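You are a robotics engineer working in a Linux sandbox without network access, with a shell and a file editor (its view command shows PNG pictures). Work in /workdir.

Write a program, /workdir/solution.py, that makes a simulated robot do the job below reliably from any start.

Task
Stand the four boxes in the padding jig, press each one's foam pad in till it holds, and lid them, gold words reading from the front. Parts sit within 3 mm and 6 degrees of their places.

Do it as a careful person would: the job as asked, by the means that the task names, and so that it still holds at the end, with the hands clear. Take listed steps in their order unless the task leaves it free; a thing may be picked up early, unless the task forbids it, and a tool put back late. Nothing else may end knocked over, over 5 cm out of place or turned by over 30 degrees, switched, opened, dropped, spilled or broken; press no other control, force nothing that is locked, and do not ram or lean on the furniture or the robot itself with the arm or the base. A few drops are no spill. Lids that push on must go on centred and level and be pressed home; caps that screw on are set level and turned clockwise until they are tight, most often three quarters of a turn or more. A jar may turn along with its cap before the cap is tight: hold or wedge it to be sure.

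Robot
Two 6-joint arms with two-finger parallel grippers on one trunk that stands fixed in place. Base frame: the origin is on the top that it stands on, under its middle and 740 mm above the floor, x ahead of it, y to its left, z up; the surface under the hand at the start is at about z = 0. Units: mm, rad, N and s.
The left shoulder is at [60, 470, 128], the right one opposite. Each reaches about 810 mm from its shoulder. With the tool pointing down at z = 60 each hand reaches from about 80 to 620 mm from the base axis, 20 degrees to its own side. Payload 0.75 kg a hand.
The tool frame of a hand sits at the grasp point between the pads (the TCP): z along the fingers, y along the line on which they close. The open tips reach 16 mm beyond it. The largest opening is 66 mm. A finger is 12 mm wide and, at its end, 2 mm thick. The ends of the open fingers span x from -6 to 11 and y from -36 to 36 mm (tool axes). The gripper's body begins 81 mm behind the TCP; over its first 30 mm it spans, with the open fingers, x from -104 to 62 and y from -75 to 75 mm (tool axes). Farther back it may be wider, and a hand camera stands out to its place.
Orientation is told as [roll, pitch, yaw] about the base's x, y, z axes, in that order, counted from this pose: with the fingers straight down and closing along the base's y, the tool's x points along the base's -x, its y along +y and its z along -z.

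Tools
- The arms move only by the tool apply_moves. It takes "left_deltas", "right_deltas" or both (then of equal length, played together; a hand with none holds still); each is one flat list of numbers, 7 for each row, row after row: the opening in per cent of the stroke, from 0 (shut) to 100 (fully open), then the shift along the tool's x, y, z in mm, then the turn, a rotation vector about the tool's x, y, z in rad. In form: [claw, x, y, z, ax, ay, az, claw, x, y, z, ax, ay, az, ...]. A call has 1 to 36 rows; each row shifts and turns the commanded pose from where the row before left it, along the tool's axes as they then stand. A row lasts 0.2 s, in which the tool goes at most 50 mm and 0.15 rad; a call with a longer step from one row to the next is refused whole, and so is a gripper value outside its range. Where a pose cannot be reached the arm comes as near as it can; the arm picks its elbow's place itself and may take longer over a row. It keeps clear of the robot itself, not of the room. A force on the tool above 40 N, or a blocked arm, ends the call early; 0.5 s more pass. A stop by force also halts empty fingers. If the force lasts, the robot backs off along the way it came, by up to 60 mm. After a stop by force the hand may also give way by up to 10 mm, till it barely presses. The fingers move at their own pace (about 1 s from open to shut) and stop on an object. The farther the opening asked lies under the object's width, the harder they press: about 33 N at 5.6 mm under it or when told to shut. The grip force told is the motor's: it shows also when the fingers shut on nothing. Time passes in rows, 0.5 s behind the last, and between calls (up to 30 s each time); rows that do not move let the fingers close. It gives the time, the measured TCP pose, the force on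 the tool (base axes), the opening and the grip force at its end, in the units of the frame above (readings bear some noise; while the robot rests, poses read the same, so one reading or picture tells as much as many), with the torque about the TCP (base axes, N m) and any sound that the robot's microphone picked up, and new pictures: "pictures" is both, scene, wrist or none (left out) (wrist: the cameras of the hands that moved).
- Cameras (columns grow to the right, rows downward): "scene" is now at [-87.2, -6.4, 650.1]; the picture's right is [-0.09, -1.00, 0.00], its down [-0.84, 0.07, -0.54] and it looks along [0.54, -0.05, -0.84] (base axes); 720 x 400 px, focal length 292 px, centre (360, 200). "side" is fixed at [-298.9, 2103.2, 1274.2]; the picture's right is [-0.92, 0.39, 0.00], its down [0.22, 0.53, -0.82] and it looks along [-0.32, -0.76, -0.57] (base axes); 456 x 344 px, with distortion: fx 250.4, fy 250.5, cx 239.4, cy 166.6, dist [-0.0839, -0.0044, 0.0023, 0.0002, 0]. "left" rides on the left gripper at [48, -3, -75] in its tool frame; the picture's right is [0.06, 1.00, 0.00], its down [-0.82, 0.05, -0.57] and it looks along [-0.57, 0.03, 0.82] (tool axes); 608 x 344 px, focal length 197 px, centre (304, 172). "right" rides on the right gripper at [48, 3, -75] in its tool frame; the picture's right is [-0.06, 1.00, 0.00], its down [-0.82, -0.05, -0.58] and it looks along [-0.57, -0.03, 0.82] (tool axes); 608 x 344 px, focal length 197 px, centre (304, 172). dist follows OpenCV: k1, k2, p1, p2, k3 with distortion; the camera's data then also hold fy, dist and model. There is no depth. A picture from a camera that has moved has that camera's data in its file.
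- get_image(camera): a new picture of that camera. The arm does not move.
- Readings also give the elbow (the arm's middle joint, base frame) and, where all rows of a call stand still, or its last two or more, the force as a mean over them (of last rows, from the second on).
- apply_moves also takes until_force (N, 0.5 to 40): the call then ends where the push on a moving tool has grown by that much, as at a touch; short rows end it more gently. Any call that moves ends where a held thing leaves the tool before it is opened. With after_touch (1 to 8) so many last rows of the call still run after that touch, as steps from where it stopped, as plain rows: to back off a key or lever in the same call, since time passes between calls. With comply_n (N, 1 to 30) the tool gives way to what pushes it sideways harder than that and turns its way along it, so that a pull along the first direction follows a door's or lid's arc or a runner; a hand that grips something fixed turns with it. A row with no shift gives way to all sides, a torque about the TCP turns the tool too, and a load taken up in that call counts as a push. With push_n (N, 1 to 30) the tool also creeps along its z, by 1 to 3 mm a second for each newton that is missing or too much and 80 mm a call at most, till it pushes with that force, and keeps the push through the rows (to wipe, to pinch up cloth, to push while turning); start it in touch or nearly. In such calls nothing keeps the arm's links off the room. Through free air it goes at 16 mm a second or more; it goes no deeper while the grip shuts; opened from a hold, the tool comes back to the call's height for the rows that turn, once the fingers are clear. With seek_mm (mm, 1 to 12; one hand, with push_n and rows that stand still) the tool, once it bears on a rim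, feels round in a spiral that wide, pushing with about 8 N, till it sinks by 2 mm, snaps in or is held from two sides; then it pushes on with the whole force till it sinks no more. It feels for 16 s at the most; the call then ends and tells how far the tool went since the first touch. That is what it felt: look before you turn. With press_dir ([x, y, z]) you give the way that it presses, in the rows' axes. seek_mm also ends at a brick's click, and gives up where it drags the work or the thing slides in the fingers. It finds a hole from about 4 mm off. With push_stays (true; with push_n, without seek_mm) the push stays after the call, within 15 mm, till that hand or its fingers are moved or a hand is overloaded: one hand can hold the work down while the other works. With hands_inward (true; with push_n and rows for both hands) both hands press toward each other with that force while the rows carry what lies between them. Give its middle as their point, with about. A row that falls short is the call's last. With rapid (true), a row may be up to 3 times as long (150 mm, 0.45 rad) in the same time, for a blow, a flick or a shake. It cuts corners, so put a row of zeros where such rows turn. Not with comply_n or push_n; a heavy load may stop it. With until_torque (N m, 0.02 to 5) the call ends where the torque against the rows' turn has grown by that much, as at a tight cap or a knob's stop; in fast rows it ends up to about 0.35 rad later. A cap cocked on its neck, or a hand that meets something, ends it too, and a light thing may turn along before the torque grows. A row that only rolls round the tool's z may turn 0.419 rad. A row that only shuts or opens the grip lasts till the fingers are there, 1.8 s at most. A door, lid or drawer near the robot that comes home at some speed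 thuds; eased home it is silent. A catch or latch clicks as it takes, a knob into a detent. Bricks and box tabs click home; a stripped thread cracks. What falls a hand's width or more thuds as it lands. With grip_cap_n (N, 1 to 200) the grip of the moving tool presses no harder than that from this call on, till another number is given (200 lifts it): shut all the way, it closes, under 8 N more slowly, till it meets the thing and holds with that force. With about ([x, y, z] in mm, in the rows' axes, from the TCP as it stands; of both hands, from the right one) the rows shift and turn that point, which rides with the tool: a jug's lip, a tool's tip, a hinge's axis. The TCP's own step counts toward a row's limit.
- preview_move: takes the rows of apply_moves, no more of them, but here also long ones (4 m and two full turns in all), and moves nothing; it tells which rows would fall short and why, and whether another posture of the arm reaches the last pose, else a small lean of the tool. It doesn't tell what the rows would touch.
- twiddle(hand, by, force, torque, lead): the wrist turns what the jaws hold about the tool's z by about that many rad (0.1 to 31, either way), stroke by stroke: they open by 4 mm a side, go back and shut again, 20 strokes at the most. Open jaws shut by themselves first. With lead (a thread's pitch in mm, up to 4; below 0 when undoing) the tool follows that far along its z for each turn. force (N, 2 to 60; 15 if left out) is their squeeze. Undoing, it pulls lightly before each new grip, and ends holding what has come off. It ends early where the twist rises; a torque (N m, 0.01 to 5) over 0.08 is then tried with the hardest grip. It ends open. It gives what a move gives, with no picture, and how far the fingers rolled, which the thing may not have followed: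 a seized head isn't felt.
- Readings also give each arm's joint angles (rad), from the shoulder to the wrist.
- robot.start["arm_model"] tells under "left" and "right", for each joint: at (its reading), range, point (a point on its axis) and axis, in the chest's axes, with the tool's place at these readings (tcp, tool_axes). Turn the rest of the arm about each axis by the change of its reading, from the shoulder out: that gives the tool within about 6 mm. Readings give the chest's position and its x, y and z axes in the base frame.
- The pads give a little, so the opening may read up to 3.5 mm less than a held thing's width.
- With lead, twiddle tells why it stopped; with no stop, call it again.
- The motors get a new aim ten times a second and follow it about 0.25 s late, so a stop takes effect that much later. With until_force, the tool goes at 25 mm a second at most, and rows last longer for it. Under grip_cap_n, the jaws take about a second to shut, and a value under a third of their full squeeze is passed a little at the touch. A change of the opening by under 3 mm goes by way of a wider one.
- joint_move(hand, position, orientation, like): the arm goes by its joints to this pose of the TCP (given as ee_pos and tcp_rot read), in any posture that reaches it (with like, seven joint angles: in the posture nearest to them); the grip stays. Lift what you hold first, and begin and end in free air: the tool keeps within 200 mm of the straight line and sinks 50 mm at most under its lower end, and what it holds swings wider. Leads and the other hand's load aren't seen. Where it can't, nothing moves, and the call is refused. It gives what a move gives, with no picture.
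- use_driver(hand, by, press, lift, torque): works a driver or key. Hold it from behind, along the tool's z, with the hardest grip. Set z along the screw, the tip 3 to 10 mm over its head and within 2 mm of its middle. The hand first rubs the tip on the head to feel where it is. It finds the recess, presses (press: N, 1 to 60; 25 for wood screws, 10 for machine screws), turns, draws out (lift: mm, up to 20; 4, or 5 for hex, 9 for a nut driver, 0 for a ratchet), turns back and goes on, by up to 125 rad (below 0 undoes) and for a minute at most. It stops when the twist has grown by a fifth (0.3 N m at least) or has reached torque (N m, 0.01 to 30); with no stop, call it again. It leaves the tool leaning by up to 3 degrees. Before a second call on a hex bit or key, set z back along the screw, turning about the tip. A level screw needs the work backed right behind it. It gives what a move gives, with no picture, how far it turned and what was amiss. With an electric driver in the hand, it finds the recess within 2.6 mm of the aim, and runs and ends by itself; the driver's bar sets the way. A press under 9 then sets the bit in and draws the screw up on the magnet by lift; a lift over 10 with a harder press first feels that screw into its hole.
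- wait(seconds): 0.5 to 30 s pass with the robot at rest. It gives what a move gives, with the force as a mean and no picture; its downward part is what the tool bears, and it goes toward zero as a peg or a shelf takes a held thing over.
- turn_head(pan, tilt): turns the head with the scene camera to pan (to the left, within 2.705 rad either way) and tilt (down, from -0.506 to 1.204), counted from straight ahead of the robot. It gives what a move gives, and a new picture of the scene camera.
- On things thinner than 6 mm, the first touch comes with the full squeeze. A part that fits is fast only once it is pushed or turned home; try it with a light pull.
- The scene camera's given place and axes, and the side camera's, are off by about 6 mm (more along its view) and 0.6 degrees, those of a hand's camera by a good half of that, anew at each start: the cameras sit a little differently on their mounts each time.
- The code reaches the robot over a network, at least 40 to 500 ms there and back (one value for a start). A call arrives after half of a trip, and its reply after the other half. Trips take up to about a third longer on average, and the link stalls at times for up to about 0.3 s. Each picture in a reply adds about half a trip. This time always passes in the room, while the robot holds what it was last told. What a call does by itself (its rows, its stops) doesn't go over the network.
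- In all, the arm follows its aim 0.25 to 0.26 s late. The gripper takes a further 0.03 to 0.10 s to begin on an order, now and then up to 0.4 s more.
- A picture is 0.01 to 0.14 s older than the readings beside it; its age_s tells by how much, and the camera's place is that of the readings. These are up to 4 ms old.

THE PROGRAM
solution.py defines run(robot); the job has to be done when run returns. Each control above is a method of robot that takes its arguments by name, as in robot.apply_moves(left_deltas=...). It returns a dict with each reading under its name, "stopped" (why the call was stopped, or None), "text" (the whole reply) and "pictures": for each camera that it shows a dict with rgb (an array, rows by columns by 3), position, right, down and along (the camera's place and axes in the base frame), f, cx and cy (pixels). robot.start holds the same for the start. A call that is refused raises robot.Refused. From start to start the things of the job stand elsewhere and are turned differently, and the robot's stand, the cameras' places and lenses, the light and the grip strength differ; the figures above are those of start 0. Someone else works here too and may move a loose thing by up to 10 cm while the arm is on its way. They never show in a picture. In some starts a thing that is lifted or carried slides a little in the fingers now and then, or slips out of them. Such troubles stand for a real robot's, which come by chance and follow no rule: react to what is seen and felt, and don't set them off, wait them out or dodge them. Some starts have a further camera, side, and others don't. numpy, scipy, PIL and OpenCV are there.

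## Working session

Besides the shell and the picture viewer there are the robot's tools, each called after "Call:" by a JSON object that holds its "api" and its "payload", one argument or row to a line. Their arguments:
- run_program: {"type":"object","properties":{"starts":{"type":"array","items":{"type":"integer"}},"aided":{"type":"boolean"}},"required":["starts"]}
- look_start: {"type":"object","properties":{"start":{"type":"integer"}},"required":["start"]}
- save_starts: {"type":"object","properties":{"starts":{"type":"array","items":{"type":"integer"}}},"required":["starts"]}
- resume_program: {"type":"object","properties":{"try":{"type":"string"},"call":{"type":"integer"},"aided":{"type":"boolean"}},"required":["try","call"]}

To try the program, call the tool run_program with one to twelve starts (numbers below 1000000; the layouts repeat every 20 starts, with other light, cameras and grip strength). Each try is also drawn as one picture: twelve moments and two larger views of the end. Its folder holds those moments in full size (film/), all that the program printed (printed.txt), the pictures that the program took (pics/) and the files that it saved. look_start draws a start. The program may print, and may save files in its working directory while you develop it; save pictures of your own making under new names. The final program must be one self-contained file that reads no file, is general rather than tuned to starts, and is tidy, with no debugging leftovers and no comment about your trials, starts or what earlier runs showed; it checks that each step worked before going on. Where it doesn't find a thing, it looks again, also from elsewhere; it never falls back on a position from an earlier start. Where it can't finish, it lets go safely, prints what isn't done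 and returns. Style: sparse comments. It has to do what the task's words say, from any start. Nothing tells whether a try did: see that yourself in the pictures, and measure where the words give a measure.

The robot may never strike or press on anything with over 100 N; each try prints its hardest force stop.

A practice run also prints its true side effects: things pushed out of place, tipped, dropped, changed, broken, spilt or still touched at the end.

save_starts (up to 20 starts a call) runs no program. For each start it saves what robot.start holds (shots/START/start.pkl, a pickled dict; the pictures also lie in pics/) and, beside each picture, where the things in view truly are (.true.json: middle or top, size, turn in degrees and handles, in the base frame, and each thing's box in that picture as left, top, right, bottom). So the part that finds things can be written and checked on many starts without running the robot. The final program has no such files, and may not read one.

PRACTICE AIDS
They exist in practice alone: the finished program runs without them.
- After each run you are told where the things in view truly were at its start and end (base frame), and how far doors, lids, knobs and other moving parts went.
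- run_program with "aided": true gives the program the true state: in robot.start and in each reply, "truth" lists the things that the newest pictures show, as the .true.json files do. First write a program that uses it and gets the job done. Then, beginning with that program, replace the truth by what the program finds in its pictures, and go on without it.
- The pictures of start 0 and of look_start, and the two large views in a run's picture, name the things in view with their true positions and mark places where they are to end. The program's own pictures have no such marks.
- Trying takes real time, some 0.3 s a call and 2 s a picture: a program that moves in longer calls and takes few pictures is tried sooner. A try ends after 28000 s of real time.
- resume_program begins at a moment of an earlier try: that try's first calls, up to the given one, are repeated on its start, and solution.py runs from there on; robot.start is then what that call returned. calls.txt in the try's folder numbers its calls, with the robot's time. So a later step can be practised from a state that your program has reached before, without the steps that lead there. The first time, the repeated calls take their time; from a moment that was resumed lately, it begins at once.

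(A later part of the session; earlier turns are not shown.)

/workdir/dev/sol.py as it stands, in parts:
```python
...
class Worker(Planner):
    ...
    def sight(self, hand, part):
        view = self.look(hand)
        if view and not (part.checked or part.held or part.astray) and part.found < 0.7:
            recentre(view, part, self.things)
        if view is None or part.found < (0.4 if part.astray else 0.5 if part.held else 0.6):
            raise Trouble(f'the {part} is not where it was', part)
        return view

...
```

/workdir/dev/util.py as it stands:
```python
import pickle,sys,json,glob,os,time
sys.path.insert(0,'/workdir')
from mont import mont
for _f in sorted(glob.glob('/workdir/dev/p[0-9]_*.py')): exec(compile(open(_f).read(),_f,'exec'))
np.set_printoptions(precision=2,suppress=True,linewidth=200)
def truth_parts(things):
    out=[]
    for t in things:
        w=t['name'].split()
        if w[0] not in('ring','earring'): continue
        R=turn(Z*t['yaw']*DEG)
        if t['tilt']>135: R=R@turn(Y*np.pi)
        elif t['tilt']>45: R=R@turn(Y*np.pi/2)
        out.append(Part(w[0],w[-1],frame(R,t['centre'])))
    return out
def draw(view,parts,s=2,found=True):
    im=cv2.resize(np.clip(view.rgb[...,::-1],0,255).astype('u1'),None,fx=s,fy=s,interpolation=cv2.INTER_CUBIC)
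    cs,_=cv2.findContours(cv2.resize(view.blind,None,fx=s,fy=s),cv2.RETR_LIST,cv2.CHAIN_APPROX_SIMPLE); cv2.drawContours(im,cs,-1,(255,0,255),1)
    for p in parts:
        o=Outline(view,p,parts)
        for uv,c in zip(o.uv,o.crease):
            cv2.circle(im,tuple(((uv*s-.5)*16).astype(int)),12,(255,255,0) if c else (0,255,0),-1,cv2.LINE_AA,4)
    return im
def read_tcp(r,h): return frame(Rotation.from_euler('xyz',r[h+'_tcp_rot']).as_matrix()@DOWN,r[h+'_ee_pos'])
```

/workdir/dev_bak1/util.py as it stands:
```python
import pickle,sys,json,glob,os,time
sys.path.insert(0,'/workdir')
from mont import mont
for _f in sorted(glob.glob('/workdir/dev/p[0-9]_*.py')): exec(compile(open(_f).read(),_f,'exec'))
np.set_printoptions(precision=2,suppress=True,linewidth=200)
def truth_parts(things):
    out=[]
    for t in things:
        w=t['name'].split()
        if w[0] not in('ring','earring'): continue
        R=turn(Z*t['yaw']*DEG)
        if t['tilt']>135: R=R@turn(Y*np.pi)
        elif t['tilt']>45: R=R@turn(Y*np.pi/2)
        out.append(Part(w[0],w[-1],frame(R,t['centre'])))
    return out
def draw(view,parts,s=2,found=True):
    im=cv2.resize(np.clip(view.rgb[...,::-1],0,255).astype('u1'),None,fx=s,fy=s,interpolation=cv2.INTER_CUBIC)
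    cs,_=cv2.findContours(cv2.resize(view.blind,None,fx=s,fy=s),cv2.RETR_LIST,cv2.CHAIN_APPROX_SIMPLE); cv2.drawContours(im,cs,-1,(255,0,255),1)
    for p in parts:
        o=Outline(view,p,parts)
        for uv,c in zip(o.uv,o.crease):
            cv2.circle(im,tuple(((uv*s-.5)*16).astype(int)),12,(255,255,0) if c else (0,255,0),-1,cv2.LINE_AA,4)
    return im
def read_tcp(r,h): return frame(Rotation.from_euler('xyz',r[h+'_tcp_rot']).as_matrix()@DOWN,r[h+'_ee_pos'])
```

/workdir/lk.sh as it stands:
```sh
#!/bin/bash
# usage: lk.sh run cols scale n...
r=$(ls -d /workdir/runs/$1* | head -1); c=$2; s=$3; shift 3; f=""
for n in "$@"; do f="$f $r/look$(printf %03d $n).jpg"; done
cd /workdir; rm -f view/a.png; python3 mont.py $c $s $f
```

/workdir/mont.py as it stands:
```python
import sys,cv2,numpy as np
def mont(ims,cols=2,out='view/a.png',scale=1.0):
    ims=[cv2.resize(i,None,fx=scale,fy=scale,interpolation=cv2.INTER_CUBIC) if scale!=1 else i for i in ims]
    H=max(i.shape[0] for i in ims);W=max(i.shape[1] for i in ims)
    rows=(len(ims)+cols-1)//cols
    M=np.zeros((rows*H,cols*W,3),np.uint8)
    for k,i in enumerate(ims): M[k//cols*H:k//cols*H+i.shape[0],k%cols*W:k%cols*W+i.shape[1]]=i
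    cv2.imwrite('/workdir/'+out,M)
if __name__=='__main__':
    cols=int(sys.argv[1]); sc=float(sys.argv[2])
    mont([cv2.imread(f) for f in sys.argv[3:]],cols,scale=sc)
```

```bash
cd /workdir/dev; python3 t12.py 2>&1 | cut -c1-190
```

```text
0 rb:L | rb:tl tl L | eb:L | eb:tl L | rp:L | rp:L | ep:R | ep:L | rl:R | rl:L | el:R | el:R<28 7.8
1 rb:R | rb:tl tl L | eb:rl R | eb:tl L | rp:R | rp:L | ep:R | ep:L | rl:R<28 | rl:R | el:R | el:R 4.3
2 rb:R | rb:tl tl L | eb:rl R | eb:tl L | rp:R | rp:L | ep:R | ep:L | rl:R<15 | rl:R | el:R | el:R 4.6
3 rb:R | rb:tl tl L | eb:rl R | eb:tl L | rp:R | rp:L | ep:R | ep:L | rl:R | rl:R | el:R | el:R 3.5
4 rb:R | rb:tl tl L | eb:R<28 | eb:tl L | rp:R | rp:L | ep:R | ep:L | rl:R | rl:R | el:R | el:R 4.4
5 rb:L | rb:tl tl L | eb:L | eb:tl L | rp:R | rp:L | ep:R | ep:L | rl:R | rl:L | el:R | el:R<28 3.5
6 rb:R<15 | rb:tl tl L | eb:rl R | eb:tl R<15 | rp:R | rp:L | ep:R | ep:L<15 | rl:R | rl:R | el:R | el:R 4.9
7 rb:R<15 | rb:tl tl L | eb:R<28(0.4) | eb:tl L | rp:R | rp:L | ep:R | ep:L | rl:R | rl:R | el:R | el:R 3.9
8 rb:L | rb:tl tl L | eb:L | eb:tl L | rp:R | rp:L | ep:R(2.8) | ep:L | rl:R | rl:R<15 | el:R | el:R<28 4.8
9 rb:L | rb:tl tl L | eb:L | eb:tl L | rp:R | rp:L | ep:R | ep:L | rl:R | rl:L<15 | el:R | el:rr L 4.5
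10 rb:L | rb:tl tl L | eb:L | eb:tl L | rp:R | rp:L | ep:R | ep:L | rl:R | rl:R<15 | el:R | el:rr L 5.1
11 rb:L | rb:tl tl L | eb:L | eb:tl L | rp:R | rp:L | ep:R | ep:L | rl:R | rl:R<28 | el:R | el:rr L 3.3
12 rb:R | rb:tl tl L | eb:L<28 | eb:tl L | rp:R | rp:L | ep:R | ep:L | rl:R | rl:R | el:R | el:R<15 3.8
13 rb:L | rb:tl tl L | eb:L | eb:tl L | rp:L | rp:L | ep:R | ep:L | rl:R | rl:R<15 | el:R | el:R<28 5.9
14 rb:R | rb:tl tl L | eb:rl R | eb:tl L | rp:R | rp:L | ep:R | ep:L | rl:R | rl:R | el:R | el:R 4.8
15 rb:R | rb:tl tl L | eb:R<28 | eb:tl L | rp:R | rp:L | ep:R | ep:L | rl:R<15 | rl:R | el:R | el:R 3.8
16 rb:R<15 | rb:tl tl L | eb:rl R | eb:tl L | rp:R | rp:L | ep:R(2.9) | ep:L | rl:R | rl:R | el:R | el:R 5.0
17 rb:R | rb:tl tl L | eb:rl R | eb:tl L | rp:R | rp:L | ep:R | ep:L | rl:R | rl:R | el:R | el:R 4.4
18 rb:L | rb:tl tl L | eb:L | eb:tl L | rp:R | rp:L | ep:R | ep:L | rl:R<15 | rl:R | el:R | el:R<15 2.9
19 rb:L | rb:tl tl L | eb:L | eb:tl L | rp:L | rp:L | ep:R | ep:L | rl:R | rl:R | el:R | el:R<28 3.1
```

Call:
{"api": "run_program", "payload": {
  "starts": [37,38,39,40,42,43,44,45,46,47,49,55],
  "aided": true
}}

```text
start 37: the program ran to its end; ended at 1021 s after 358 calls; force stops 0; side effects: none; picture: runs/031_start37/film.png
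truly, at the start (base frame, mm): ring box middle [120.0, -16.0, 17.0], turned -93.0 degrees; ring box lid middle [214.0, -292.0, 10.0], turned -72.0 degrees; ring box middle [347.0, 270.0, 17.0], turned -103.0 degrees; ring box lid middle [131.0, -315.0, 10.0], turned 2.0 degrees; earring box middle [362.0, 91.0, 14.0], turned -87.0 degrees; earring box lid middle [373.0, -302.0, 8.0], turned -98.0 degrees; earring box middle [441.0, 301.0, 25.0], turned 106.0 degrees; earring box lid middle [421.0, -412.0, 8.0], turned -122.0 degrees; ring pad middle [238.0, 171.0, 9.0], turned -130.0 degrees; ring pad middle [206.0, -171.0, 9.0], turned -53.0 degrees; earring pad middle [374.0, 178.0, 8.0], turned -77.0 degrees; earring pad middle [354.0, -197.0, 8.0], turned -91.0 degrees; leaflet middle [547.0, -24.0, 133.0], turned -94.0 degrees; clamp frame middle [334.0, 438.0, 16.0], turned 0.0 degrees; frame rest middle [334.0, 438.0, 6.0], turned -90.0 degrees
truly, at the end (base frame, mm): ring box middle [268.0, -105.0, 26.0], turned -180.0 degrees; ring box lid middle [268.0, -15.0, 35.0], turned -90.0 degrees; ring box middle [268.0, -15.0, 26.0], turned -90.0 degrees; ring box lid middle [268.0, -105.0, 35.0], turned -90.0 degrees; earring box middle [361.0, -106.0, 23.0], turned -90.0 degrees; earring box lid middle [360.0, -14.0, 31.0], turned -90.0 degrees; earring box middle [360.0, -15.0, 23.0], turned -90.0 degrees; earring box lid middle [360.0, -106.0, 31.0], turned -90.0 degrees; ring pad middle [268.0, -15.0, 20.0], turned -90.0 degrees; ring pad middle [268.0, -105.0, 20.0], turned -90.0 degrees; earring pad middle [360.0, -15.0, 19.0], turned -90.0 degrees; earring pad middle [361.0, -106.0, 19.0], turned -90.0 degrees; spacer middle [249.0, 530.0, 11.0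], turned -86.0 degrees; clamp frame middle [334.0, 438.0, 16.0], turned 0.0 degrees; frame rest middle [334.0, 438.0, 6.0], turned -90.0 degrees; thumb nut middle [319.0, 525.0, 7.0], turned 90.0 degrees

start 38: the program ran to its end; ended at 1210 s after 446 calls; force stops 0; side effects: none; picture: runs/031_start38/film.png
truly, at the start (base frame, mm): ring box middle [208.0, 213.0, 17.0], turned -103.0 degrees; ring box lid middle [194.0, -217.0, 10.0], turned -92.0 degrees; ring box middle [120.0, 321.0, 17.0], turned -120.0 degrees; ring box lid middle [131.0, -326.0, 10.0], turned -26.0 degrees; earring box middle [397.0, 182.0, 14.0], turned -62.0 degrees; earring box lid middle [345.0, -208.0, 8.0], turned -79.0 degrees; earring box middle [334.0, 389.0, 25.0], turned 77.0 degrees; earring box lid middle [377.0, -324.0, 8.0], turned 74.0 degrees; ring pad middle [102.0, 167.0, 9.0], turned -126.0 degrees; ring pad middle [232.0, -111.0, 9.0], turned -72.0 degrees; earring pad middle [326.0, 303.0, 8.0], turned -56.0 degrees; earring pad middle [330.0, -107.0, 8.0], turned 105.0 degrees; leaflet middle [565.0, -48.0, 133.0], turned -92.0 degrees; clamp frame middle [284.0, 538.0, 16.0], turned 0.0 degrees; frame rest middle [284.0, 538.0, 6.0], turned -90.0 degrees
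truly, at the end (base frame, mm): ring box middle [218.0, -6.0, 26.0], turned -90.0 degrees; ring box lid middle [218.0, 86.0, 35.0], turned -90.0 degrees; ring box middle [218.0, 86.0, 26.0], turned 90.0 degrees; ring box lid middle [218.0, -6.0, 35.0], turned -90.0 degrees; earring box middle [310.0, -5.0, 23.0], turned 90.0 degrees; earring box lid middle [310.0, 86.0, 31.0], turned -90.0 degrees; earring box middle [310.0, 86.0, 23.0], turned -90.0 degrees; earring box lid middle [310.0, -5.0, 31.0], turned -90.0 degrees; clamp frame middle [284.0, 538.0, 16.0], turned 0.0 degrees; frame rest middle [284.0, 538.0, 6.0], turned -90.0 degrees; long divider middle [199.0, -633.0, 19.0], turned 0.0 degrees; thumb nut middle [269.0, 625.0, 7.0], turned 90.0 degrees; spacer middle [199.0, 630.0, 11.0], turned -86.0 degrees; short divider middle [199.0, -665.0, 19.0], turned 0.0 degrees; thumb nut middle [339.0, 625.0, 7.0], turned 90.0 degrees; divider holder middle [199.0, -665.0, 8.0], turned -90.0 degrees

start 39: the program ran to its end; ended at 810 s after 316 calls; force stops 0; side effects: none; picture: runs/031_start39/film.png
truly, at the start (base frame, mm): ring box middle [209.0, 197.0, 17.0], turned -47.0 degrees; ring box lid middle [125.0, -167.0, 10.0], turned -75.0 degrees; ring box middle [188.0, 401.0, 17.0], turned -95.0 degrees; ring box lid middle [158.0, -262.0, 10.0], turned -13.0 degrees; earring box middle [326.0, 194.0, 14.0], turned -116.0 degrees; earring box lid middle [427.0, -131.0, 8.0], turned -88.0 degrees; earring box middle [328.0, 365.0, 25.0], turned 71.0 degrees; earring box lid middle [379.0, -234.0, 8.0], turned 73.0 degrees; ring pad middle [126.0, 274.0, 9.0], turned -111.0 degrees; ring pad middle [110.0, -72.0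, 9.0], turned -84.0 degrees; earring pad middle [324.0, 284.0, 8.0], turned -99.0 degrees; earring pad middle [290.0, -95.0, 8.0], turned -102.0 degrees; leaflet middle [526.0, 144.0, 133.0], turned -81.0 degrees; long divider middle [199.0, -633.0, 19.0], turned 0.0 degrees; short divider middle [199.0, -665.0, 19.0], turned 0.0 degrees; divider holder middle [199.0, -665.0, 8.0], turned -90.0 degrees
truly, at the end (base frame, mm): ring box middle [218.0, -6.0, 26.0], turned 0.0 degrees; ring box lid middle [219.0, 86.0, 35.0], turned -90.0 degrees; ring box middle [219.0, 86.0, 26.0], turned 90.0 degrees; ring box lid middle [219.0, -6.0, 35.0], turned -90.0 degrees; earring box middle [311.0, -5.0, 23.0], turned 90.0 degrees; earring box lid middle [310.0, 85.0, 31.0], turned -90.0 degrees; earring box middle [310.0, 85.0, 23.0], turned -90.0 degrees; earring box lid middle [311.0, -6.0, 31.0], turned -91.0 degrees; ring pad middle [219.0, 86.0, 20.0], turned -90.0 degrees; ring pad middle [218.0, -6.0, 20.0], turned -90.0 degrees; earring pad middle [310.0, 85.0, 19.0], turned 90.0 degrees; clamp frame middle [284.0, 538.0, 16.0], turned 0.0 degrees; frame rest middle [284.0, 538.0, 6.0], turned -90.0 degrees; long divider middle [199.0, -633.0, 19.0], turned 0.0 degrees; spacer middle [199.0, 630.0, 11.0], turned -86.0 degrees; thumb nut middle [269.0, 625.0, 7.0], turned 90.0 degrees

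start 40: the program ran to its end; ended at 1282 s after 507 calls; force stops 0; side effects: none; picture: runs/031_start40/film.png
truly, at the start (base frame, mm): ring box middle [138.0, 111.0, 17.0], turned -109.0 degrees; ring box lid middle [176.0, -97.0, 10.0], turned 91.0 degrees; ring box middle [235.0, 388.0, 17.0], turned -81.0 degrees; ring box lid middle [148.0, -273.0, 10.0], turned 0.0 degrees; earring box middle [362.0, 189.0, 14.0], turned -86.0 degrees; earring box lid middle [393.0, -210.0, 8.0], turned -91.0 degrees; earring box middle [365.0, 413.0, 25.0], turned 113.0 degrees; earring box lid middle [368.0, -337.0, 8.0], turned 115.0 degrees; ring pad middle [185.0, 234.0, 9.0], turned -121.0 degrees; ring pad middle [130.0, -26.0, 9.0], turned -97.0 degrees; earring pad middle [387.0, 314.0, 8.0], turned 30.0 degrees; earring pad middle [361.0, -114.0, 8.0], turned -91.0 degrees; leaflet middle [567.0, 129.0, 133.0], turned -98.0 degrees; clamp frame middle [334.0, 538.0, 16.0], turned 0.0 degrees; frame rest middle [334.0, 538.0, 6.0], turned -90.0 degrees
truly, at the end (base frame, mm): ring box middle [268.0, -5.0, 26.0], turned -90.0 degrees; ring box lid middle [268.0, 84.0, 35.0], turned -90.0 degrees; ring box middle [269.0, 84.0, 26.0], turned 0.0 degrees; ring box lid middle [268.0, -5.0, 35.0], turned -90.0 degrees; earring box middle [361.0, -5.0, 23.0], turned -91.0 degrees; earring box lid middle [360.0, 86.0, 31.0], turned -89.0 degrees; earring box middle [360.0, 86.0, 23.0], turned 90.0 degrees; earring box lid middle [361.0, -5.0, 31.0], turned -91.0 degrees; ring pad middle [268.0, -5.0, 20.0], turned 90.0 degrees; earring pad middle [360.0, 86.0, 19.0], turned -90.0 degrees; earring pad middle [361.0, -5.0, 19.0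], turned 89.0 degrees; clamp frame middle [334.0, 538.0, 16.0], turned 0.0 degrees; frame rest middle [334.0, 538.0, 6.0], turned -90.0 degrees; spacer middle [249.0, 630.0, 11.0], turned -86.0 degrees; long divider middle [249.0, -633.0, 19.0], turned 0.0 degrees; thumb nut middle [319.0, 625.0, 7.0], turned 90.0 degrees

start 42: the program ran to its end; ended at 1052 s after 367 calls; force stops 0; side effects: none; picture: runs/031_start42/film.png
truly, at the start (base frame, mm): ring box middle [148.0, 65.0, 17.0], turned -89.0 degrees; ring box lid middle [186.0, -312.0, 10.0], turned -120.0 degrees; ring box middle [161.0, 262.0, 17.0], turned -69.0 degrees; ring box lid middle [219.0, -427.0, 10.0], turned 41.0 degrees; earring box middle [350.0, 104.0, 14.0], turned -86.0 degrees; earring box lid middle [369.0, -317.0, 8.0], turned -84.0 degrees; earring box middle [478.0, 246.0, 25.0], turned 129.0 degrees; earring box lid middle [490.0, -414.0, 8.0], turned 65.0 degrees; ring pad middle [259.0, 199.0, 9.0], turned -100.0 degrees; ring pad middle [152.0, -202.0, 9.0], turned -70.0 degrees; earring pad middle [375.0, 221.0, 8.0], turned 63.0 degrees; earring pad middle [367.0, -227.0, 8.0], turned -76.0 degrees; leaflet middle [561.0, -70.0, 133.0], turned -96.0 degrees
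truly, at the end (base frame, mm): ring box middle [268.0, -105.0, 26.0], turned -180.0 degrees; ring box lid middle [269.0, -14.0, 35.0], turned -90.0 degrees; ring box middle [269.0, -14.0, 26.0], turned 180.0 degrees; ring box lid middle [268.0, -105.0, 35.0], turned -90.0 degrees; earring box middle [360.0, -105.0, 23.0], turned -90.0 degrees; earring box lid middle [360.0, -16.0, 31.0], turned -90.0 degrees; earring box middle [360.0, -16.0, 23.0], turned -90.0 degrees; earring box lid middle [360.0, -105.0, 31.0], turned -90.0 degrees; ring pad middle [269.0, -14.0, 20.0], turned 91.0 degrees; ring pad middle [268.0, -105.0, 20.0], turned 90.0 degrees; earring pad middle [360.0, -16.0, 19.0], turned -90.0 degrees; earring pad middle [360.0, -105.0, 19.0], turned 90.0 degrees; clamp frame middle [334.0, 438.0, 16.0], turned 0.0 degrees; spacer middle [249.0, 530.0, 11.0], turned -86.0 degrees; frame rest middle [334.0, 438.0, 6.0], turned -90.0 degrees; thumb nut middle [319.0, 525.0, 7.0], turned 90.0 degrees

start 43: the program ran to its end; ended at 989 s after 364 calls; force stops 0; side effects: none; picture: runs/031_start43/film.png
truly, at the start (base frame, mm): ring box middle [211.0, 75.0, 17.0], turned -105.0 degrees; ring box lid middle [134.0, -265.0, 10.0], turned 92.0 degrees; ring box middle [145.0, 257.0, 17.0], turned -128.0 degrees; ring box lid middle [330.0, -331.0, 10.0], turned 24.0 degrees; earring box middle [376.0, 91.0, 14.0], turned -100.0 degrees; earring box lid middle [456.0, -295.0, 8.0], turned -99.0 degrees; earring box middle [354.0, 297.0, 25.0], turned 103.0 degrees; earring box lid middle [363.0, -433.0, 8.0], turned 73.0 degrees; ring pad middle [277.0, 156.0, 9.0], turned -84.0 degrees; ring pad middle [144.0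, -108.0, 9.0], turned -69.0 degrees; earring pad middle [368.0, 196.0, 8.0], turned -158.0 degrees; earring pad middle [377.0, -196.0, 8.0], turned -99.0 degrees; leaflet middle [544.0, -19.0, 133.0], turned -88.0 degrees; clamp frame middle [334.0, 438.0, 16.0], turned 0.0 degrees; frame rest middle [334.0, 438.0, 6.0], turned -90.0 degrees
truly, at the end (base frame, mm): ring box middle [269.0, -104.0, 26.0], turned -90.0 degrees; ring box lid middle [268.0, -16.0, 35.0], turned -90.0 degrees; ring box middle [268.0, -16.0, 26.0], turned 90.0 degrees; ring box lid middle [269.0, -104.0, 35.0], turned -90.0 degrees; earring box middle [361.0, -106.0, 23.0], turned -90.0 degrees; earring box lid middle [361.0, -15.0, 31.0], turned -90.0 degrees; earring box middle [361.0, -15.0, 23.0], turned -90.0 degrees; earring box lid middle [360.0, -105.0, 31.0], turned -90.0 degrees; ring pad middle [268.0, -16.0, 20.0], turned -90.0 degrees; ring pad middle [269.0, -104.0, 20.0], turned 89.0 degrees; earring pad middle [361.0, -15.0, 19.0], turned 90.0 degrees; earring pad middle [361.0, -106.0, 19.0], turned 90.0 degrees; spacer middle [249.0, 530.0, 11.0], turned -86.0 degrees; clamp frame middle [334.0, 438.0, 16.0], turned 0.0 degrees; thumb nut middle [319.0, 525.0, 7.0], turned 90.0 degrees; frame rest middle [334.0, 438.0, 6.0], turned -90.0 degrees

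start 44: the program ran to its end; ended at 918 s after 337 calls; force stops 0; side effects: none; picture: runs/031_start44/film.png
truly, at the start (base frame, mm): 
truly, at the end (base frame, mm): ring box middle [268.0, -105.0, 26.0], turned 0.0 degrees; ring box lid middle [268.0, -14.0, 35.0], turned -90.0 degrees; ring box middle [268.0, -15.0, 26.0], turned 0.0 degrees; ring box lid middle [268.0, -105.0, 35.0], turned -90.0 degrees; earring box middle [360.0, -105.0, 23.0], turned -90.0 degrees; earring box lid middle [361.0, -15.0, 31.0], turned -90.0 degrees; earring box middle [361.0, -16.0, 23.0], turned 90.0 degrees; earring box lid middle [360.0, -106.0, 31.0], turned -90.0 degrees; ring pad middle [268.0, -15.0, 20.0], turned -90.0 degrees; ring pad middle [268.0, -105.0, 20.0], turned -90.0 degrees; earring pad middle [361.0, -16.0, 19.0], turned 90.0 degrees; earring pad middle [360.0, -105.0, 19.0], turned -89.0 degrees; clamp frame middle [334.0, 438.0, 16.0], turned 0.0 degrees; spacer middle [249.0, 530.0, 11.0], turned -86.0 degrees; frame rest middle [334.0, 438.0, 6.0], turned -90.0 degrees; thumb nut middle [319.0, 525.0, 7.0], turned 90.0 degrees

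start 45: the program ran to its end; ended at 906 s after 335 calls; force stops 0; side effects: none; picture: runs/031_start45/film.png
truly, at the start (base frame, mm): ring box middle [231.0, 198.0, 17.0], turned -66.0 degrees; ring box lid middle [153.0, -74.0, 10.0], turned 167.0 degrees; ring box middle [161.0, 316.0, 17.0], turned -118.0 degrees; ring box lid middle [221.0, -332.0, 10.0], turned 71.0 degrees; earring box middle [388.0, 177.0, 14.0], turned 115.0 degrees; earring box lid middle [464.0, -194.0, 8.0], turned -87.0 degrees; earring box middle [422.0, 395.0, 25.0], turned 104.0 degrees; earring box lid middle [418.0, -301.0, 8.0], turned 88.0 degrees; ring pad middle [241.0, 291.0, 9.0], turned -81.0 degrees; ring pad middle [275.0, -137.0, 9.0], turned -70.0 degrees; earring pad middle [360.0, 264.0, 8.0], turned -86.0 degrees; earring pad middle [373.0, -111.0, 8.0], turned -77.0 degrees; leaflet middle [588.0, 86.0, 133.0], turned -100.0 degrees; clamp frame middle [334.0, 538.0, 16.0], turned 0.0 degrees; frame rest middle [334.0, 538.0, 6.0], turned -90.0 degrees
truly, at the end (base frame, mm): ring box middle [269.0, -5.0, 26.0], turned 0.0 degrees; ring box lid middle [268.0, 87.0, 35.0], turned -90.0 degrees; ring box middle [268.0, 86.0, 26.0], turned 90.0 degrees; ring box lid middle [268.0, -5.0, 35.0], turned -90.0 degrees; earring box middle [360.0, -5.0, 23.0], turned -90.0 degrees; earring box lid middle [361.0, 85.0, 31.0], turned -90.0 degrees; earring box middle [361.0, 85.0, 23.0], turned -90.0 degrees; earring box lid middle [360.0, -6.0, 31.0], turned -90.0 degrees; earring pad middle [361.0, 85.0, 19.0], turned -90.0 degrees; clamp frame middle [334.0, 538.0, 16.0], turned 0.0 degrees; frame rest middle [334.0, 538.0, 6.0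], turned -90.0 degrees; long divider middle [249.0, -633.0, 19.0], turned 0.0 degrees; short divider middle [249.0, -665.0, 19.0], turned 0.0 degrees; spacer middle [249.0, 630.0, 11.0], turned -86.0 degrees; thumb nut middle [319.0, 625.0, 7.0], turned 90.0 degrees; divider holder middle [249.0, -665.0, 8.0], turned -90.0 degrees

start 46: the program ran to its end; ended at 977 s after 343 calls; force stops 0; side effects: none; picture: runs/031_start46/film.png
truly, at the start (base frame, mm): 
truly, at the end (base frame, mm): ring box middle [268.0, -105.0, 26.0], turned -180.0 degrees; ring box lid middle [268.0, -14.0, 35.0], turned -90.0 degrees; ring box middle [268.0, -14.0, 26.0], turned 0.0 degrees; ring box lid middle [268.0, -104.0, 35.0], turned -90.0 degrees; earring box middle [360.0, -105.0, 23.0], turned -90.0 degrees; earring box lid middle [360.0, -14.0, 31.0], turned -90.0 degrees; earring box middle [361.0, -15.0, 23.0], turned -90.0 degrees; earring box lid middle [360.0, -105.0, 31.0], turned -90.0 degrees; ring pad middle [268.0, -14.0, 20.0], turned 90.0 degrees; ring pad middle [268.0, -105.0, 20.0], turned 90.0 degrees; earring pad middle [361.0, -15.0, 19.0], turned 90.0 degrees; earring pad middle [360.0, -105.0, 19.0], turned -90.0 degrees; spacer middle [249.0, 530.0, 11.0], turned -86.0 degrees; clamp frame middle [334.0, 438.0, 16.0], turned 0.0 degrees; frame rest middle [334.0, 438.0, 6.0], turned -90.0 degrees; thumb nut middle [319.0, 525.0, 7.0], turned 90.0 degrees

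start 47: the program ran to its end; ended at 772 s after 305 calls; force stops 0; side effects: none; picture: runs/031_start47/film.png
truly, at the start (base frame, mm): ring box middle [272.0, 104.0, 17.0], turned -89.0 degrees; ring box lid middle [162.0, -228.0, 10.0], turned -129.0 degrees; ring box middle [188.0, 282.0, 17.0], turned -77.0 degrees; ring box lid middle [321.0, -328.0, 10.0], turned 32.0 degrees; earring box middle [384.0, 61.0, 14.0], turned -92.0 degrees; earring box lid middle [438.0, -301.0, 8.0], turned -93.0 degrees; earring box middle [427.0, 306.0, 25.0], turned 88.0 degrees; earring box lid middle [428.0, -422.0, 8.0], turned 65.0 degrees; ring pad middle [154.0, 134.0, 9.0], turned -112.0 degrees; ring pad middle [262.0, -235.0, 9.0], turned -86.0 degrees; earring pad middle [347.0, 215.0, 8.0], turned -100.0 degrees; earring pad middle [364.0, -226.0, 8.0], turned -84.0 degrees; leaflet middle [563.0, 10.0, 133.0], turned -84.0 degrees; clamp frame middle [334.0, 438.0, 16.0], turned 0.0 degrees; frame rest middle [334.0, 438.0, 6.0], turned -90.0 degrees
truly, at the end (base frame, mm): ring box middle [268.0, -105.0, 26.0], turned -180.0 degrees; ring box lid middle [268.0, -16.0, 35.0], turned -90.0 degrees; ring box middle [268.0, -16.0, 26.0], turned -90.0 degrees; ring box lid middle [268.0, -105.0, 35.0], turned -90.0 degrees; earring box middle [361.0, -105.0, 23.0], turned -90.0 degrees; earring box lid middle [361.0, -14.0, 31.0], turned -90.0 degrees; earring box middle [361.0, -14.0, 23.0], turned -90.0 degrees; earring box lid middle [362.0, -105.0, 31.0], turned -90.0 degrees; ring pad middle [268.0, -16.0, 20.0], turned -90.0 degrees; ring pad middle [268.0, -105.0, 20.0], turned -90.0 degrees; earring pad middle [361.0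, -14.0, 19.0], turned -90.0 degrees; earring pad middle [361.0, -105.0, 19.0], turned -90.0 degrees; spacer middle [249.0, 530.0, 11.0], turned -86.0 degrees; clamp frame middle [334.0, 438.0, 16.0], turned 0.0 degrees; frame rest middle [334.0, 438.0, 6.0], turned -90.0 degrees; thumb nut middle [319.0, 525.0, 7.0], turned 90.0 degrees

start 49: the program ran to its end; ended at 1017 s after 381 calls; force stops 0; side effects: none; picture: runs/031_start49/film.png
truly, at the start (base frame, mm): ring box middle [292.0, 199.0, 17.0], turned -117.0 degrees; ring box lid middle [142.0, -137.0, 10.0], turned -90.0 degrees; ring box middle [262.0, 383.0, 17.0], turned -140.0 degrees; ring box lid middle [195.0, -306.0, 10.0], turned 21.0 degrees; earring box middle [405.0, 208.0, 14.0], turned -95.0 degrees; earring box lid middle [444.0, -202.0, 8.0], turned -97.0 degrees; earring box middle [385.0, 404.0, 25.0], turned 101.0 degrees; earring box lid middle [358.0, -292.0, 8.0], turned 84.0 degrees; ring pad middle [141.0, 217.0, 9.0], turned -57.0 degrees; ring pad middle [311.0, -182.0, 9.0], turned -50.0 degrees; earring pad middle [344.0, 289.0, 8.0], turned -79.0 degrees; earring pad middle [344.0, -91.0, 8.0], turned -88.0 degrees; leaflet middle [578.0, 120.0, 133.0], turned -86.0 degrees; clamp frame middle [334.0, 538.0, 16.0], turned 0.0 degrees; frame rest middle [334.0, 538.0, 6.0], turned -90.0 degrees
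truly, at the end (base frame, mm): ring box middle [268.0, -5.0, 26.0], turned -90.0 degrees; ring box lid middle [268.0, 86.0, 35.0], turned -90.0 degrees; ring box lid middle [268.0, -5.0, 35.0], turned -90.0 degrees; earring box middle [360.0, -5.0, 23.0], turned 90.0 degrees; earring box lid middle [361.0, 86.0, 31.0], turned -90.0 degrees; earring box middle [361.0, 86.0, 23.0], turned 90.0 degrees; earring box lid middle [360.0, -5.0, 31.0], turned -90.0 degrees; ring pad middle [268.0, -5.0, 20.0], turned -90.0 degrees; earring pad middle [361.0, 86.0, 19.0], turned -90.0 degrees; earring pad middle [360.0, -5.0, 19.0], turned -91.0 degrees; clamp frame middle [334.0, 538.0, 16.0], turned 0.0 degrees; frame rest middle [334.0, 538.0, 6.0], turned -90.0 degrees; spacer middle [249.0, 630.0, 11.0], turned -86.0 degrees; long divider middle [249.0, -633.0, 19.0], turned 0.0 degrees; thumb nut middle [319.0, 625.0, 7.0], turned 90.0 degrees; short divider middle [249.0, -665.0, 19.0], turned 0.0 degrees

start 55: the program ran to its end; ended at 1551 s after 562 calls; force stops 0; side effects: none; picture: runs/031_start55/film.png
truly, at the start (base frame, mm): ring box middle [168.0, 98.0, 17.0], turned -49.0 degrees; ring box lid middle [184.0, -218.0, 10.0], turned -82.0 degrees; ring box middle [176.0, 295.0, 17.0], turned -86.0 degrees; ring box lid middle [222.0, -433.0, 10.0], turned 31.0 degrees; earring box middle [353.0, 99.0, 14.0], turned -156.0 degrees; earring box lid middle [387.0, -307.0, 8.0], turned -79.0 degrees; earring box middle [406.0, 306.0, 25.0], turned 79.0 degrees; earring box lid middle [360.0, -413.0, 8.0], turned 98.0 degrees; ring pad middle [230.0, 208.0, 9.0], turned 113.0 degrees; ring pad middle [336.0, -210.0, 9.0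], turned -88.0 degrees; earring pad middle [337.0, 217.0, 8.0], turned -81.0 degrees; earring pad middle [416.0, -219.0, 8.0], turned -86.0 degrees; leaflet middle [612.0, -38.0, 133.0], turned -96.0 degrees; clamp frame middle [334.0, 438.0, 16.0], turned 0.0 degrees; frame rest middle [334.0, 438.0, 6.0], turned -90.0 degrees
truly, at the end (base frame, mm): ring box middle [138.0, -107.0, 17.0], turned 90.0 degrees; ring box lid middle [184.0, -218.0, 10.0], turned -82.0 degrees; ring box middle [269.0, -15.0, 26.0], turned 0.0 degrees; ring box lid middle [222.0, -433.0, 10.0], turned 31.0 degrees; earring box middle [362.0, -104.0, 23.0], turned 90.0 degrees; earring box lid middle [387.0, -307.0, 8.0], turned -79.0 degrees; earring box middle [361.0, -14.0, 23.0], turned 90.0 degrees; earring box lid middle [360.0, -413.0, 8.0], turned 98.0 degrees; ring pad middle [137.0, -107.0, 42.0], turned -94.0 degrees; ring pad middle [138.0, -107.0, 11.0], turned 90.0 degrees; earring pad middle [337.0, 217.0, 8.0], turned -81.0 degrees; earring pad middle [416.0, -219.0, 8.0], turned -86.0 degrees; spacer middle [249.0, 530.0, 11.0], turned -86.0 degrees; clamp frame middle [334.0, 438.0, 16.0], turned 0.0 degrees; thumb nut middle [319.0, 525.0, 7.0], turned 90.0 degrees; frame rest middle [334.0, 438.0, 6.0], turned -90.0 degrees
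```

```bash
cd /workdir; for d in runs/031*; do echo == $d $(grep -E "^Troub" $d/log.txt | sed 's/Trouble: the//; s/is not where it was/NWIW/' | tr '\n' ' '); done; sed -n '/saved s4/,$p' runs/031_start55/log.txt | grep -E "STEP|Troub|stray|^in |pressed|check|place|saved" | sed 's/ \+/ /g' | sed -E 's/([0-9]\.[0-9][0-9])[0-9]+/\1/g'| cut -c1-150 | head -70
```

```text
== runs/031_start37 ring lid NWIW. ring lid NWIW. ring lid NWIW.
== runs/031_start38 earring pad slipped out of the fingers. Trouble: no earring pad was found. earring pad would not go in. earring pad slipped out of the fingers.
== runs/031_start39 ring box NWIW. left arm was held up.
== runs/031_start40 earring box slipped out of the fingers. ring pad would not go in. Trouble: could not take up the earring pad.
== runs/031_start42 ring box slipped out of the fingers. earring box NWIW.
== runs/031_start43 earring box NWIW.
== runs/031_start44 earring box slipped out of the fingers. earring box NWIW.
== runs/031_start45 ring lid NWIW. left arm was held up. left arm was held up.
== runs/031_start46
== runs/031_start47 ring box slipped out of the fingers. earring box slipped out of the fingers.
== runs/031_start49 ring box NWIW. ring box NWIW. earring box slipped out of the fingers. right arm was held up.
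== runs/031_start55 ring pad does not go home. ring pad would not go in. ring box has left its pocket. ring box has left its pocket. ring box has left its pocket. ring box has left its pocket. ring box has left its pocket. ring box has left its pocket. ring pad does not go home. ring box NWIW.
saved s4 at call 148
STEP (('ring', 45, -52.3), 'pad') call 148
in ring pad [-0.76 1.12 28.26 0. 0.01 -0. ] depth 3.41
pressed ring pad 5.74 snap
pressed ring pad 4.43 snap
pressed ring pad 7.16 snap
pressed ring pad 5.95 snap
Trouble: the ring pad does not go home.
saved k198 at call 198
STEP (('ring', 45, -52.3), 'pad') call 198
in ring pad [-0.9 0.07 33.24 -0. 0.01 0.01] depth -1.55
in ring pad [ 1.41 -0.72 32.08 -0. 0. 0. ] depth -0.13
in ring pad [ 1.25 -2.54 35.77 -0.06 0. 0. ] depth -5.24
in ring pad [-0.66 -1.09 35.25 -0.01 0. -0. ] depth -3.57
in ring pad [ 0.31 0.24 32.65 0. -0. 0. ] depth -0.78
in ring pad [-2.21 0.34 35.72 0.01 0.01 0. ] depth -4.12
Trouble: the ring pad would not go in.
saved k282 at call 282
STEP (('ring', 45, -52.3), 'pad') call 282
in ring pad [-0.07 0.46 33.99 0. -0.03 -0. ] depth -2.73
in ring pad [ 0.5 0.79 34.27 0.01 0.09 -0. ] depth -4.49
Trouble: the ring box has left its pocket.
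saved k336 at call 336
STEP (('ring', 45, -52.3), 'pad') call 336
Trouble: the ring box has left its pocket.
saved k361 at call 361
STEP (('ring', 45, -52.3), 'pad') call 361
Trouble: the ring box has left its pocket.
saved k390 at call 390
STEP (('ring', 45, -52.3), 'pad') call 390
Trouble: the ring box has left its pocket.
saved k413 at call 413
STEP (('ring', 45, -52.3), 'pad') call 413
Trouble: the ring box has left its pocket.
saved k438 at call 438
STEP (('ring', 45, -52.3), 'pad') call 438
Trouble: the ring box has left its pocket.
saved k469 at call 469
STEP (('ring', 45, -52.3), 'pad') call 469
in ring pad [ 3.53 0.5 29.42 0. 0.03 -0. ] depth 1.75
in ring pad [-0.61 0.5 25.44 0.01 0. -0. ] depth 6.38
pressed ring pad 18.56 
pressed ring pad 14.80 
pressed ring pad 15.28 
pressed ring pad 14.80 
Trouble: the ring pad does not go home.
 stray#539 took 1.4 TRUTH [([270.0, -105.0, 51.0], 87.0, 27)]
stray ring pad [269.44 -98.38 49.97] [-0.13 0.26 0.96] 2088.11 0.77
 stray#546 took 1.9 TRUTH [([269.0, -104.0, 26.0], -90.0, 0)]
stray ring box [270.71 -98.54 23.93] [ 0.02 0.01 -1. ] 1088.34 0.94
saved k546 at call 546
STEP (('ring', 45, -52.3), 'box') call 546
Trouble: the ring box is not where it was.
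Not in place: ring box, earring pad, earring pad, ring pad, ring pad, earring lid, earring lid, ring lid, ring lid.
```

```bash
cd /workdir; cat > sh.sh <<'E'
#!/bin/bash
# usage: sh.sh run from to [width]
awk -v a=$2 -v b=$3 '{ if (match($0,/#[0-9]+/)) n=substr($0,RSTART+1,RLENGTH-1)+0; if (n>=a && n<=b) print }' /workdir/runs/$1*/log.txt | sed 's/ \+/ /g; s/the force on the tool changed.*got/force/; s/the commanded pose is now.*//; s/ lag .*//; s/stopped in //' | sed -E 's/([0-9]\.[0-9][0-9])[0-9]+/\1/g' | cut -c1-${4:-210}
E
chmod +x sh.sh; ./sh.sh 031_start55 149 198; ./lk.sh 031_start55 3 0.66 $(ls runs/031_start55/look1[5-9]*.jpg runs/031_start55/look2[0-2]*.jpg | sed 's/.*look//; s/.jpg//' | tail -n +3 | head -12)
```

```text
 look#151 r at [ 339.92 -207.28 76.86] d [ 0.71 -1.83 0.78] [ 0.55 0.15 -0.22] | jig:0.95/15 rlid:1.00/38 elid:1.00/65 rpad:1.00/69 elid:1.00/66 rlid:1.00/48 epad:1.00/56
marks ring pad 0.78
 look#152 r at [ 340.15 -205.06 76.87] d [-0.48 0.01 0.53] [-0.18 0.34 -0.12] | jig:0.98/44 elid:1.00/32 rpad:1.00/69 elid:1.00/59 epad:1.00/78 rbox:0.69/65 ebox:0.78/50 ebox:1.00/13
 look#154 r at [ 339.1 -205.74 41.32] d [-0.08 -0.18 -0.59] [-0. -0.02 0.02] | jig:0.97/40 elid:1.00/30 rpad:1.00/81 elid:1.00/19 epad:1.00/89 rbox:0.46/24 ebox:0.78/28
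 #155 right {'until_force': 12} pos [338.0, -209.8, 27.2] F [0.6, 0.1, 1.8] w 58.9 0.0 
 #156 right {'grip_cap_n': 8} pos [336.1, -209.8, 25.8] F [-0.7, -0.7, 2.4] w 44.5 6.8 
 lift r 24 moved [ 1.68 0.06 23.65] dq [ 0. -35. -40. -4. 82. 3.]
 look#157 r at [ 338.74 -203.83 49.93] d [-0.31 0.35 -0.11] [-0.01 0.05 0.09] | jig:1.00/31 elid:1.00/23 rpad*:1.00/44 elid:1.00/29 epad:1.00/41 rbox:0.58/31 ebox:0.79/34 | grip [-0.28 -0.12 17.1 ] [-0. 0.26 0.
 look#158 r at [298.69 -98.19 85.71] d [-0.43 1.04 -1.75] [-0.21 -0.49 0.21] | jig:1.00/75 rpad*:0.92/64 rbox:0.50/58 rbox:0.95/81 ebox:0.97/40 | grip [-0.29 -0.14 17.13] [-0.01 0.18 0.04]
 look#164 r at [269.01 -98.86 73.7 ] d [ 0.08 -0.73 -0.5 ] [ 0.08 0.41 -0.25] | jig:1.00/69 rpad*:0.87/66 rlid:0.46/24 epad:1.00/8 rbox:0.90/60 ebox:0.99/80 | grip [ 0.18 -0.14 16.6 ] [-0.01 1.08 0.01]
lined ring pad [-0.94 0.07 0.6 -0. 0.02 -0. ]
 #165 right {'until_force': 7} pos [268.3, -104.4, 66.1] F [-0.9, -2.9, 7.8] w 44.5 7.4 
 look#165 r at [269.34 -97.87 65.07] d [ 0.3 -0.22 0.27] [-0.05 0.1 0.08] | jig:1.00/68 rpad*:0.94/48 rlid:0.35/22 epad:1.00/8 rbox:0.85/58 ebox:0.98/88 | grip [-0.02 -0.11 16.81] [-0. 0.62 0.04]
in ring pad [-0.76 1.12 28.26 0. 0.01 -0. ] depth 3.41
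 #166 right {'grip_cap_n': 200} pos [268.5, -103.4, 65.9] F [0.2, 0.4, 7.3] w 56.6 0.1 
 lift r 26 moved [ 0.53 -0.05 19.29] dq [ 0. -16. -43. 0. 74. 0.]
 #169 right {'grip_cap_n': 10} pos [271.0, -105.9, 79.4] F [0.5, 0.4, 1.0] w 0.0 23.7 
 #171 right {'until_force': 11} pos [272.8, -103.3, 51.8] F [1.1, 0.1, 4.3] w 0.0 23.3 STOP row 8 (right hand): force {'heard': 'snap'}
 lift r 35 moved [-0.57 -1.28 34.61] dq [ -2. -41. -63. 0. 121. 10.]
pressed ring pad 5.74 snap
 #175 right {'grip_cap_n': 10} pos [282.2, -105.7, 78.5] F [-0.1, 0.5, 0.1] w 0.0 23.1 
 #177 right {'until_force': 16} pos [282.2, -105.9, 50.5] F [0.3, 1.2, 2.5] w 0.0 22.9 STOP row 9 (right hand): force 
 lift r 35 moved [-0.36 0.22 35.7 ] dq [ 2. -35. -77. -2. 134. 14.]
pressed ring pad 4.43 snap
 #181 right {'grip_cap_n': 10} pos [265.2, -105.4, 79.4] F [0.0, -0.7, 0.6] w 0.0 22.6 
 #183 right {'until_force': 16} pos [265.1, -105.2, 53.2] F [0.4, -1.0, 1.9] w 0.0 23.2 STOP row 8 (right hand): force 
 lift r 35 moved [ 1. 0.64 34.22] dq [ -2. -44. -60. 0. 105. 0.]
pressed ring pad 7.16 snap
 #187 right {'grip_cap_n': 10} pos [272.4, -105.0, 80.4] F [-0.2, 0.0, 0.6] w 0.0 23.5 
 #189 right {'until_force': 22} pos [272.5, -105.6, 52.0] F [1.3, -0.3, 4.3] w 0.0 22.9 STOP row 9 (right hand): force 
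 lift r 35 moved [-0.18 -0.68 32.61] dq [ -2. -39. -62. 0. 117. 4.]
pressed ring pad 5.95 snap
Trouble: the ring pad does not go home.
 #191 right {'grip_cap_n': 200} pos [272.1, -106.1, 84.9] F [0.2, 1.1, -1.4] w 0.0 23.2 
 lift r 41 moved [ 3.47 3.98 50.95] dq [ -1. -47. -110. -2. 136. 3.]
 loose ring lid[ 226. -426. 10.] earring lid[ 389. -299. 8.] earring lid[ 363. -405. 8.] ring lid[ 186. -213. 10.] earring pad[ 418. -210. 8.] earring pad[336. 224. 8.] ring pad[233. 226. 9.]
saved k198 at call 198
STEP (('ring', 45, -52.3), 'pad') call 198
```

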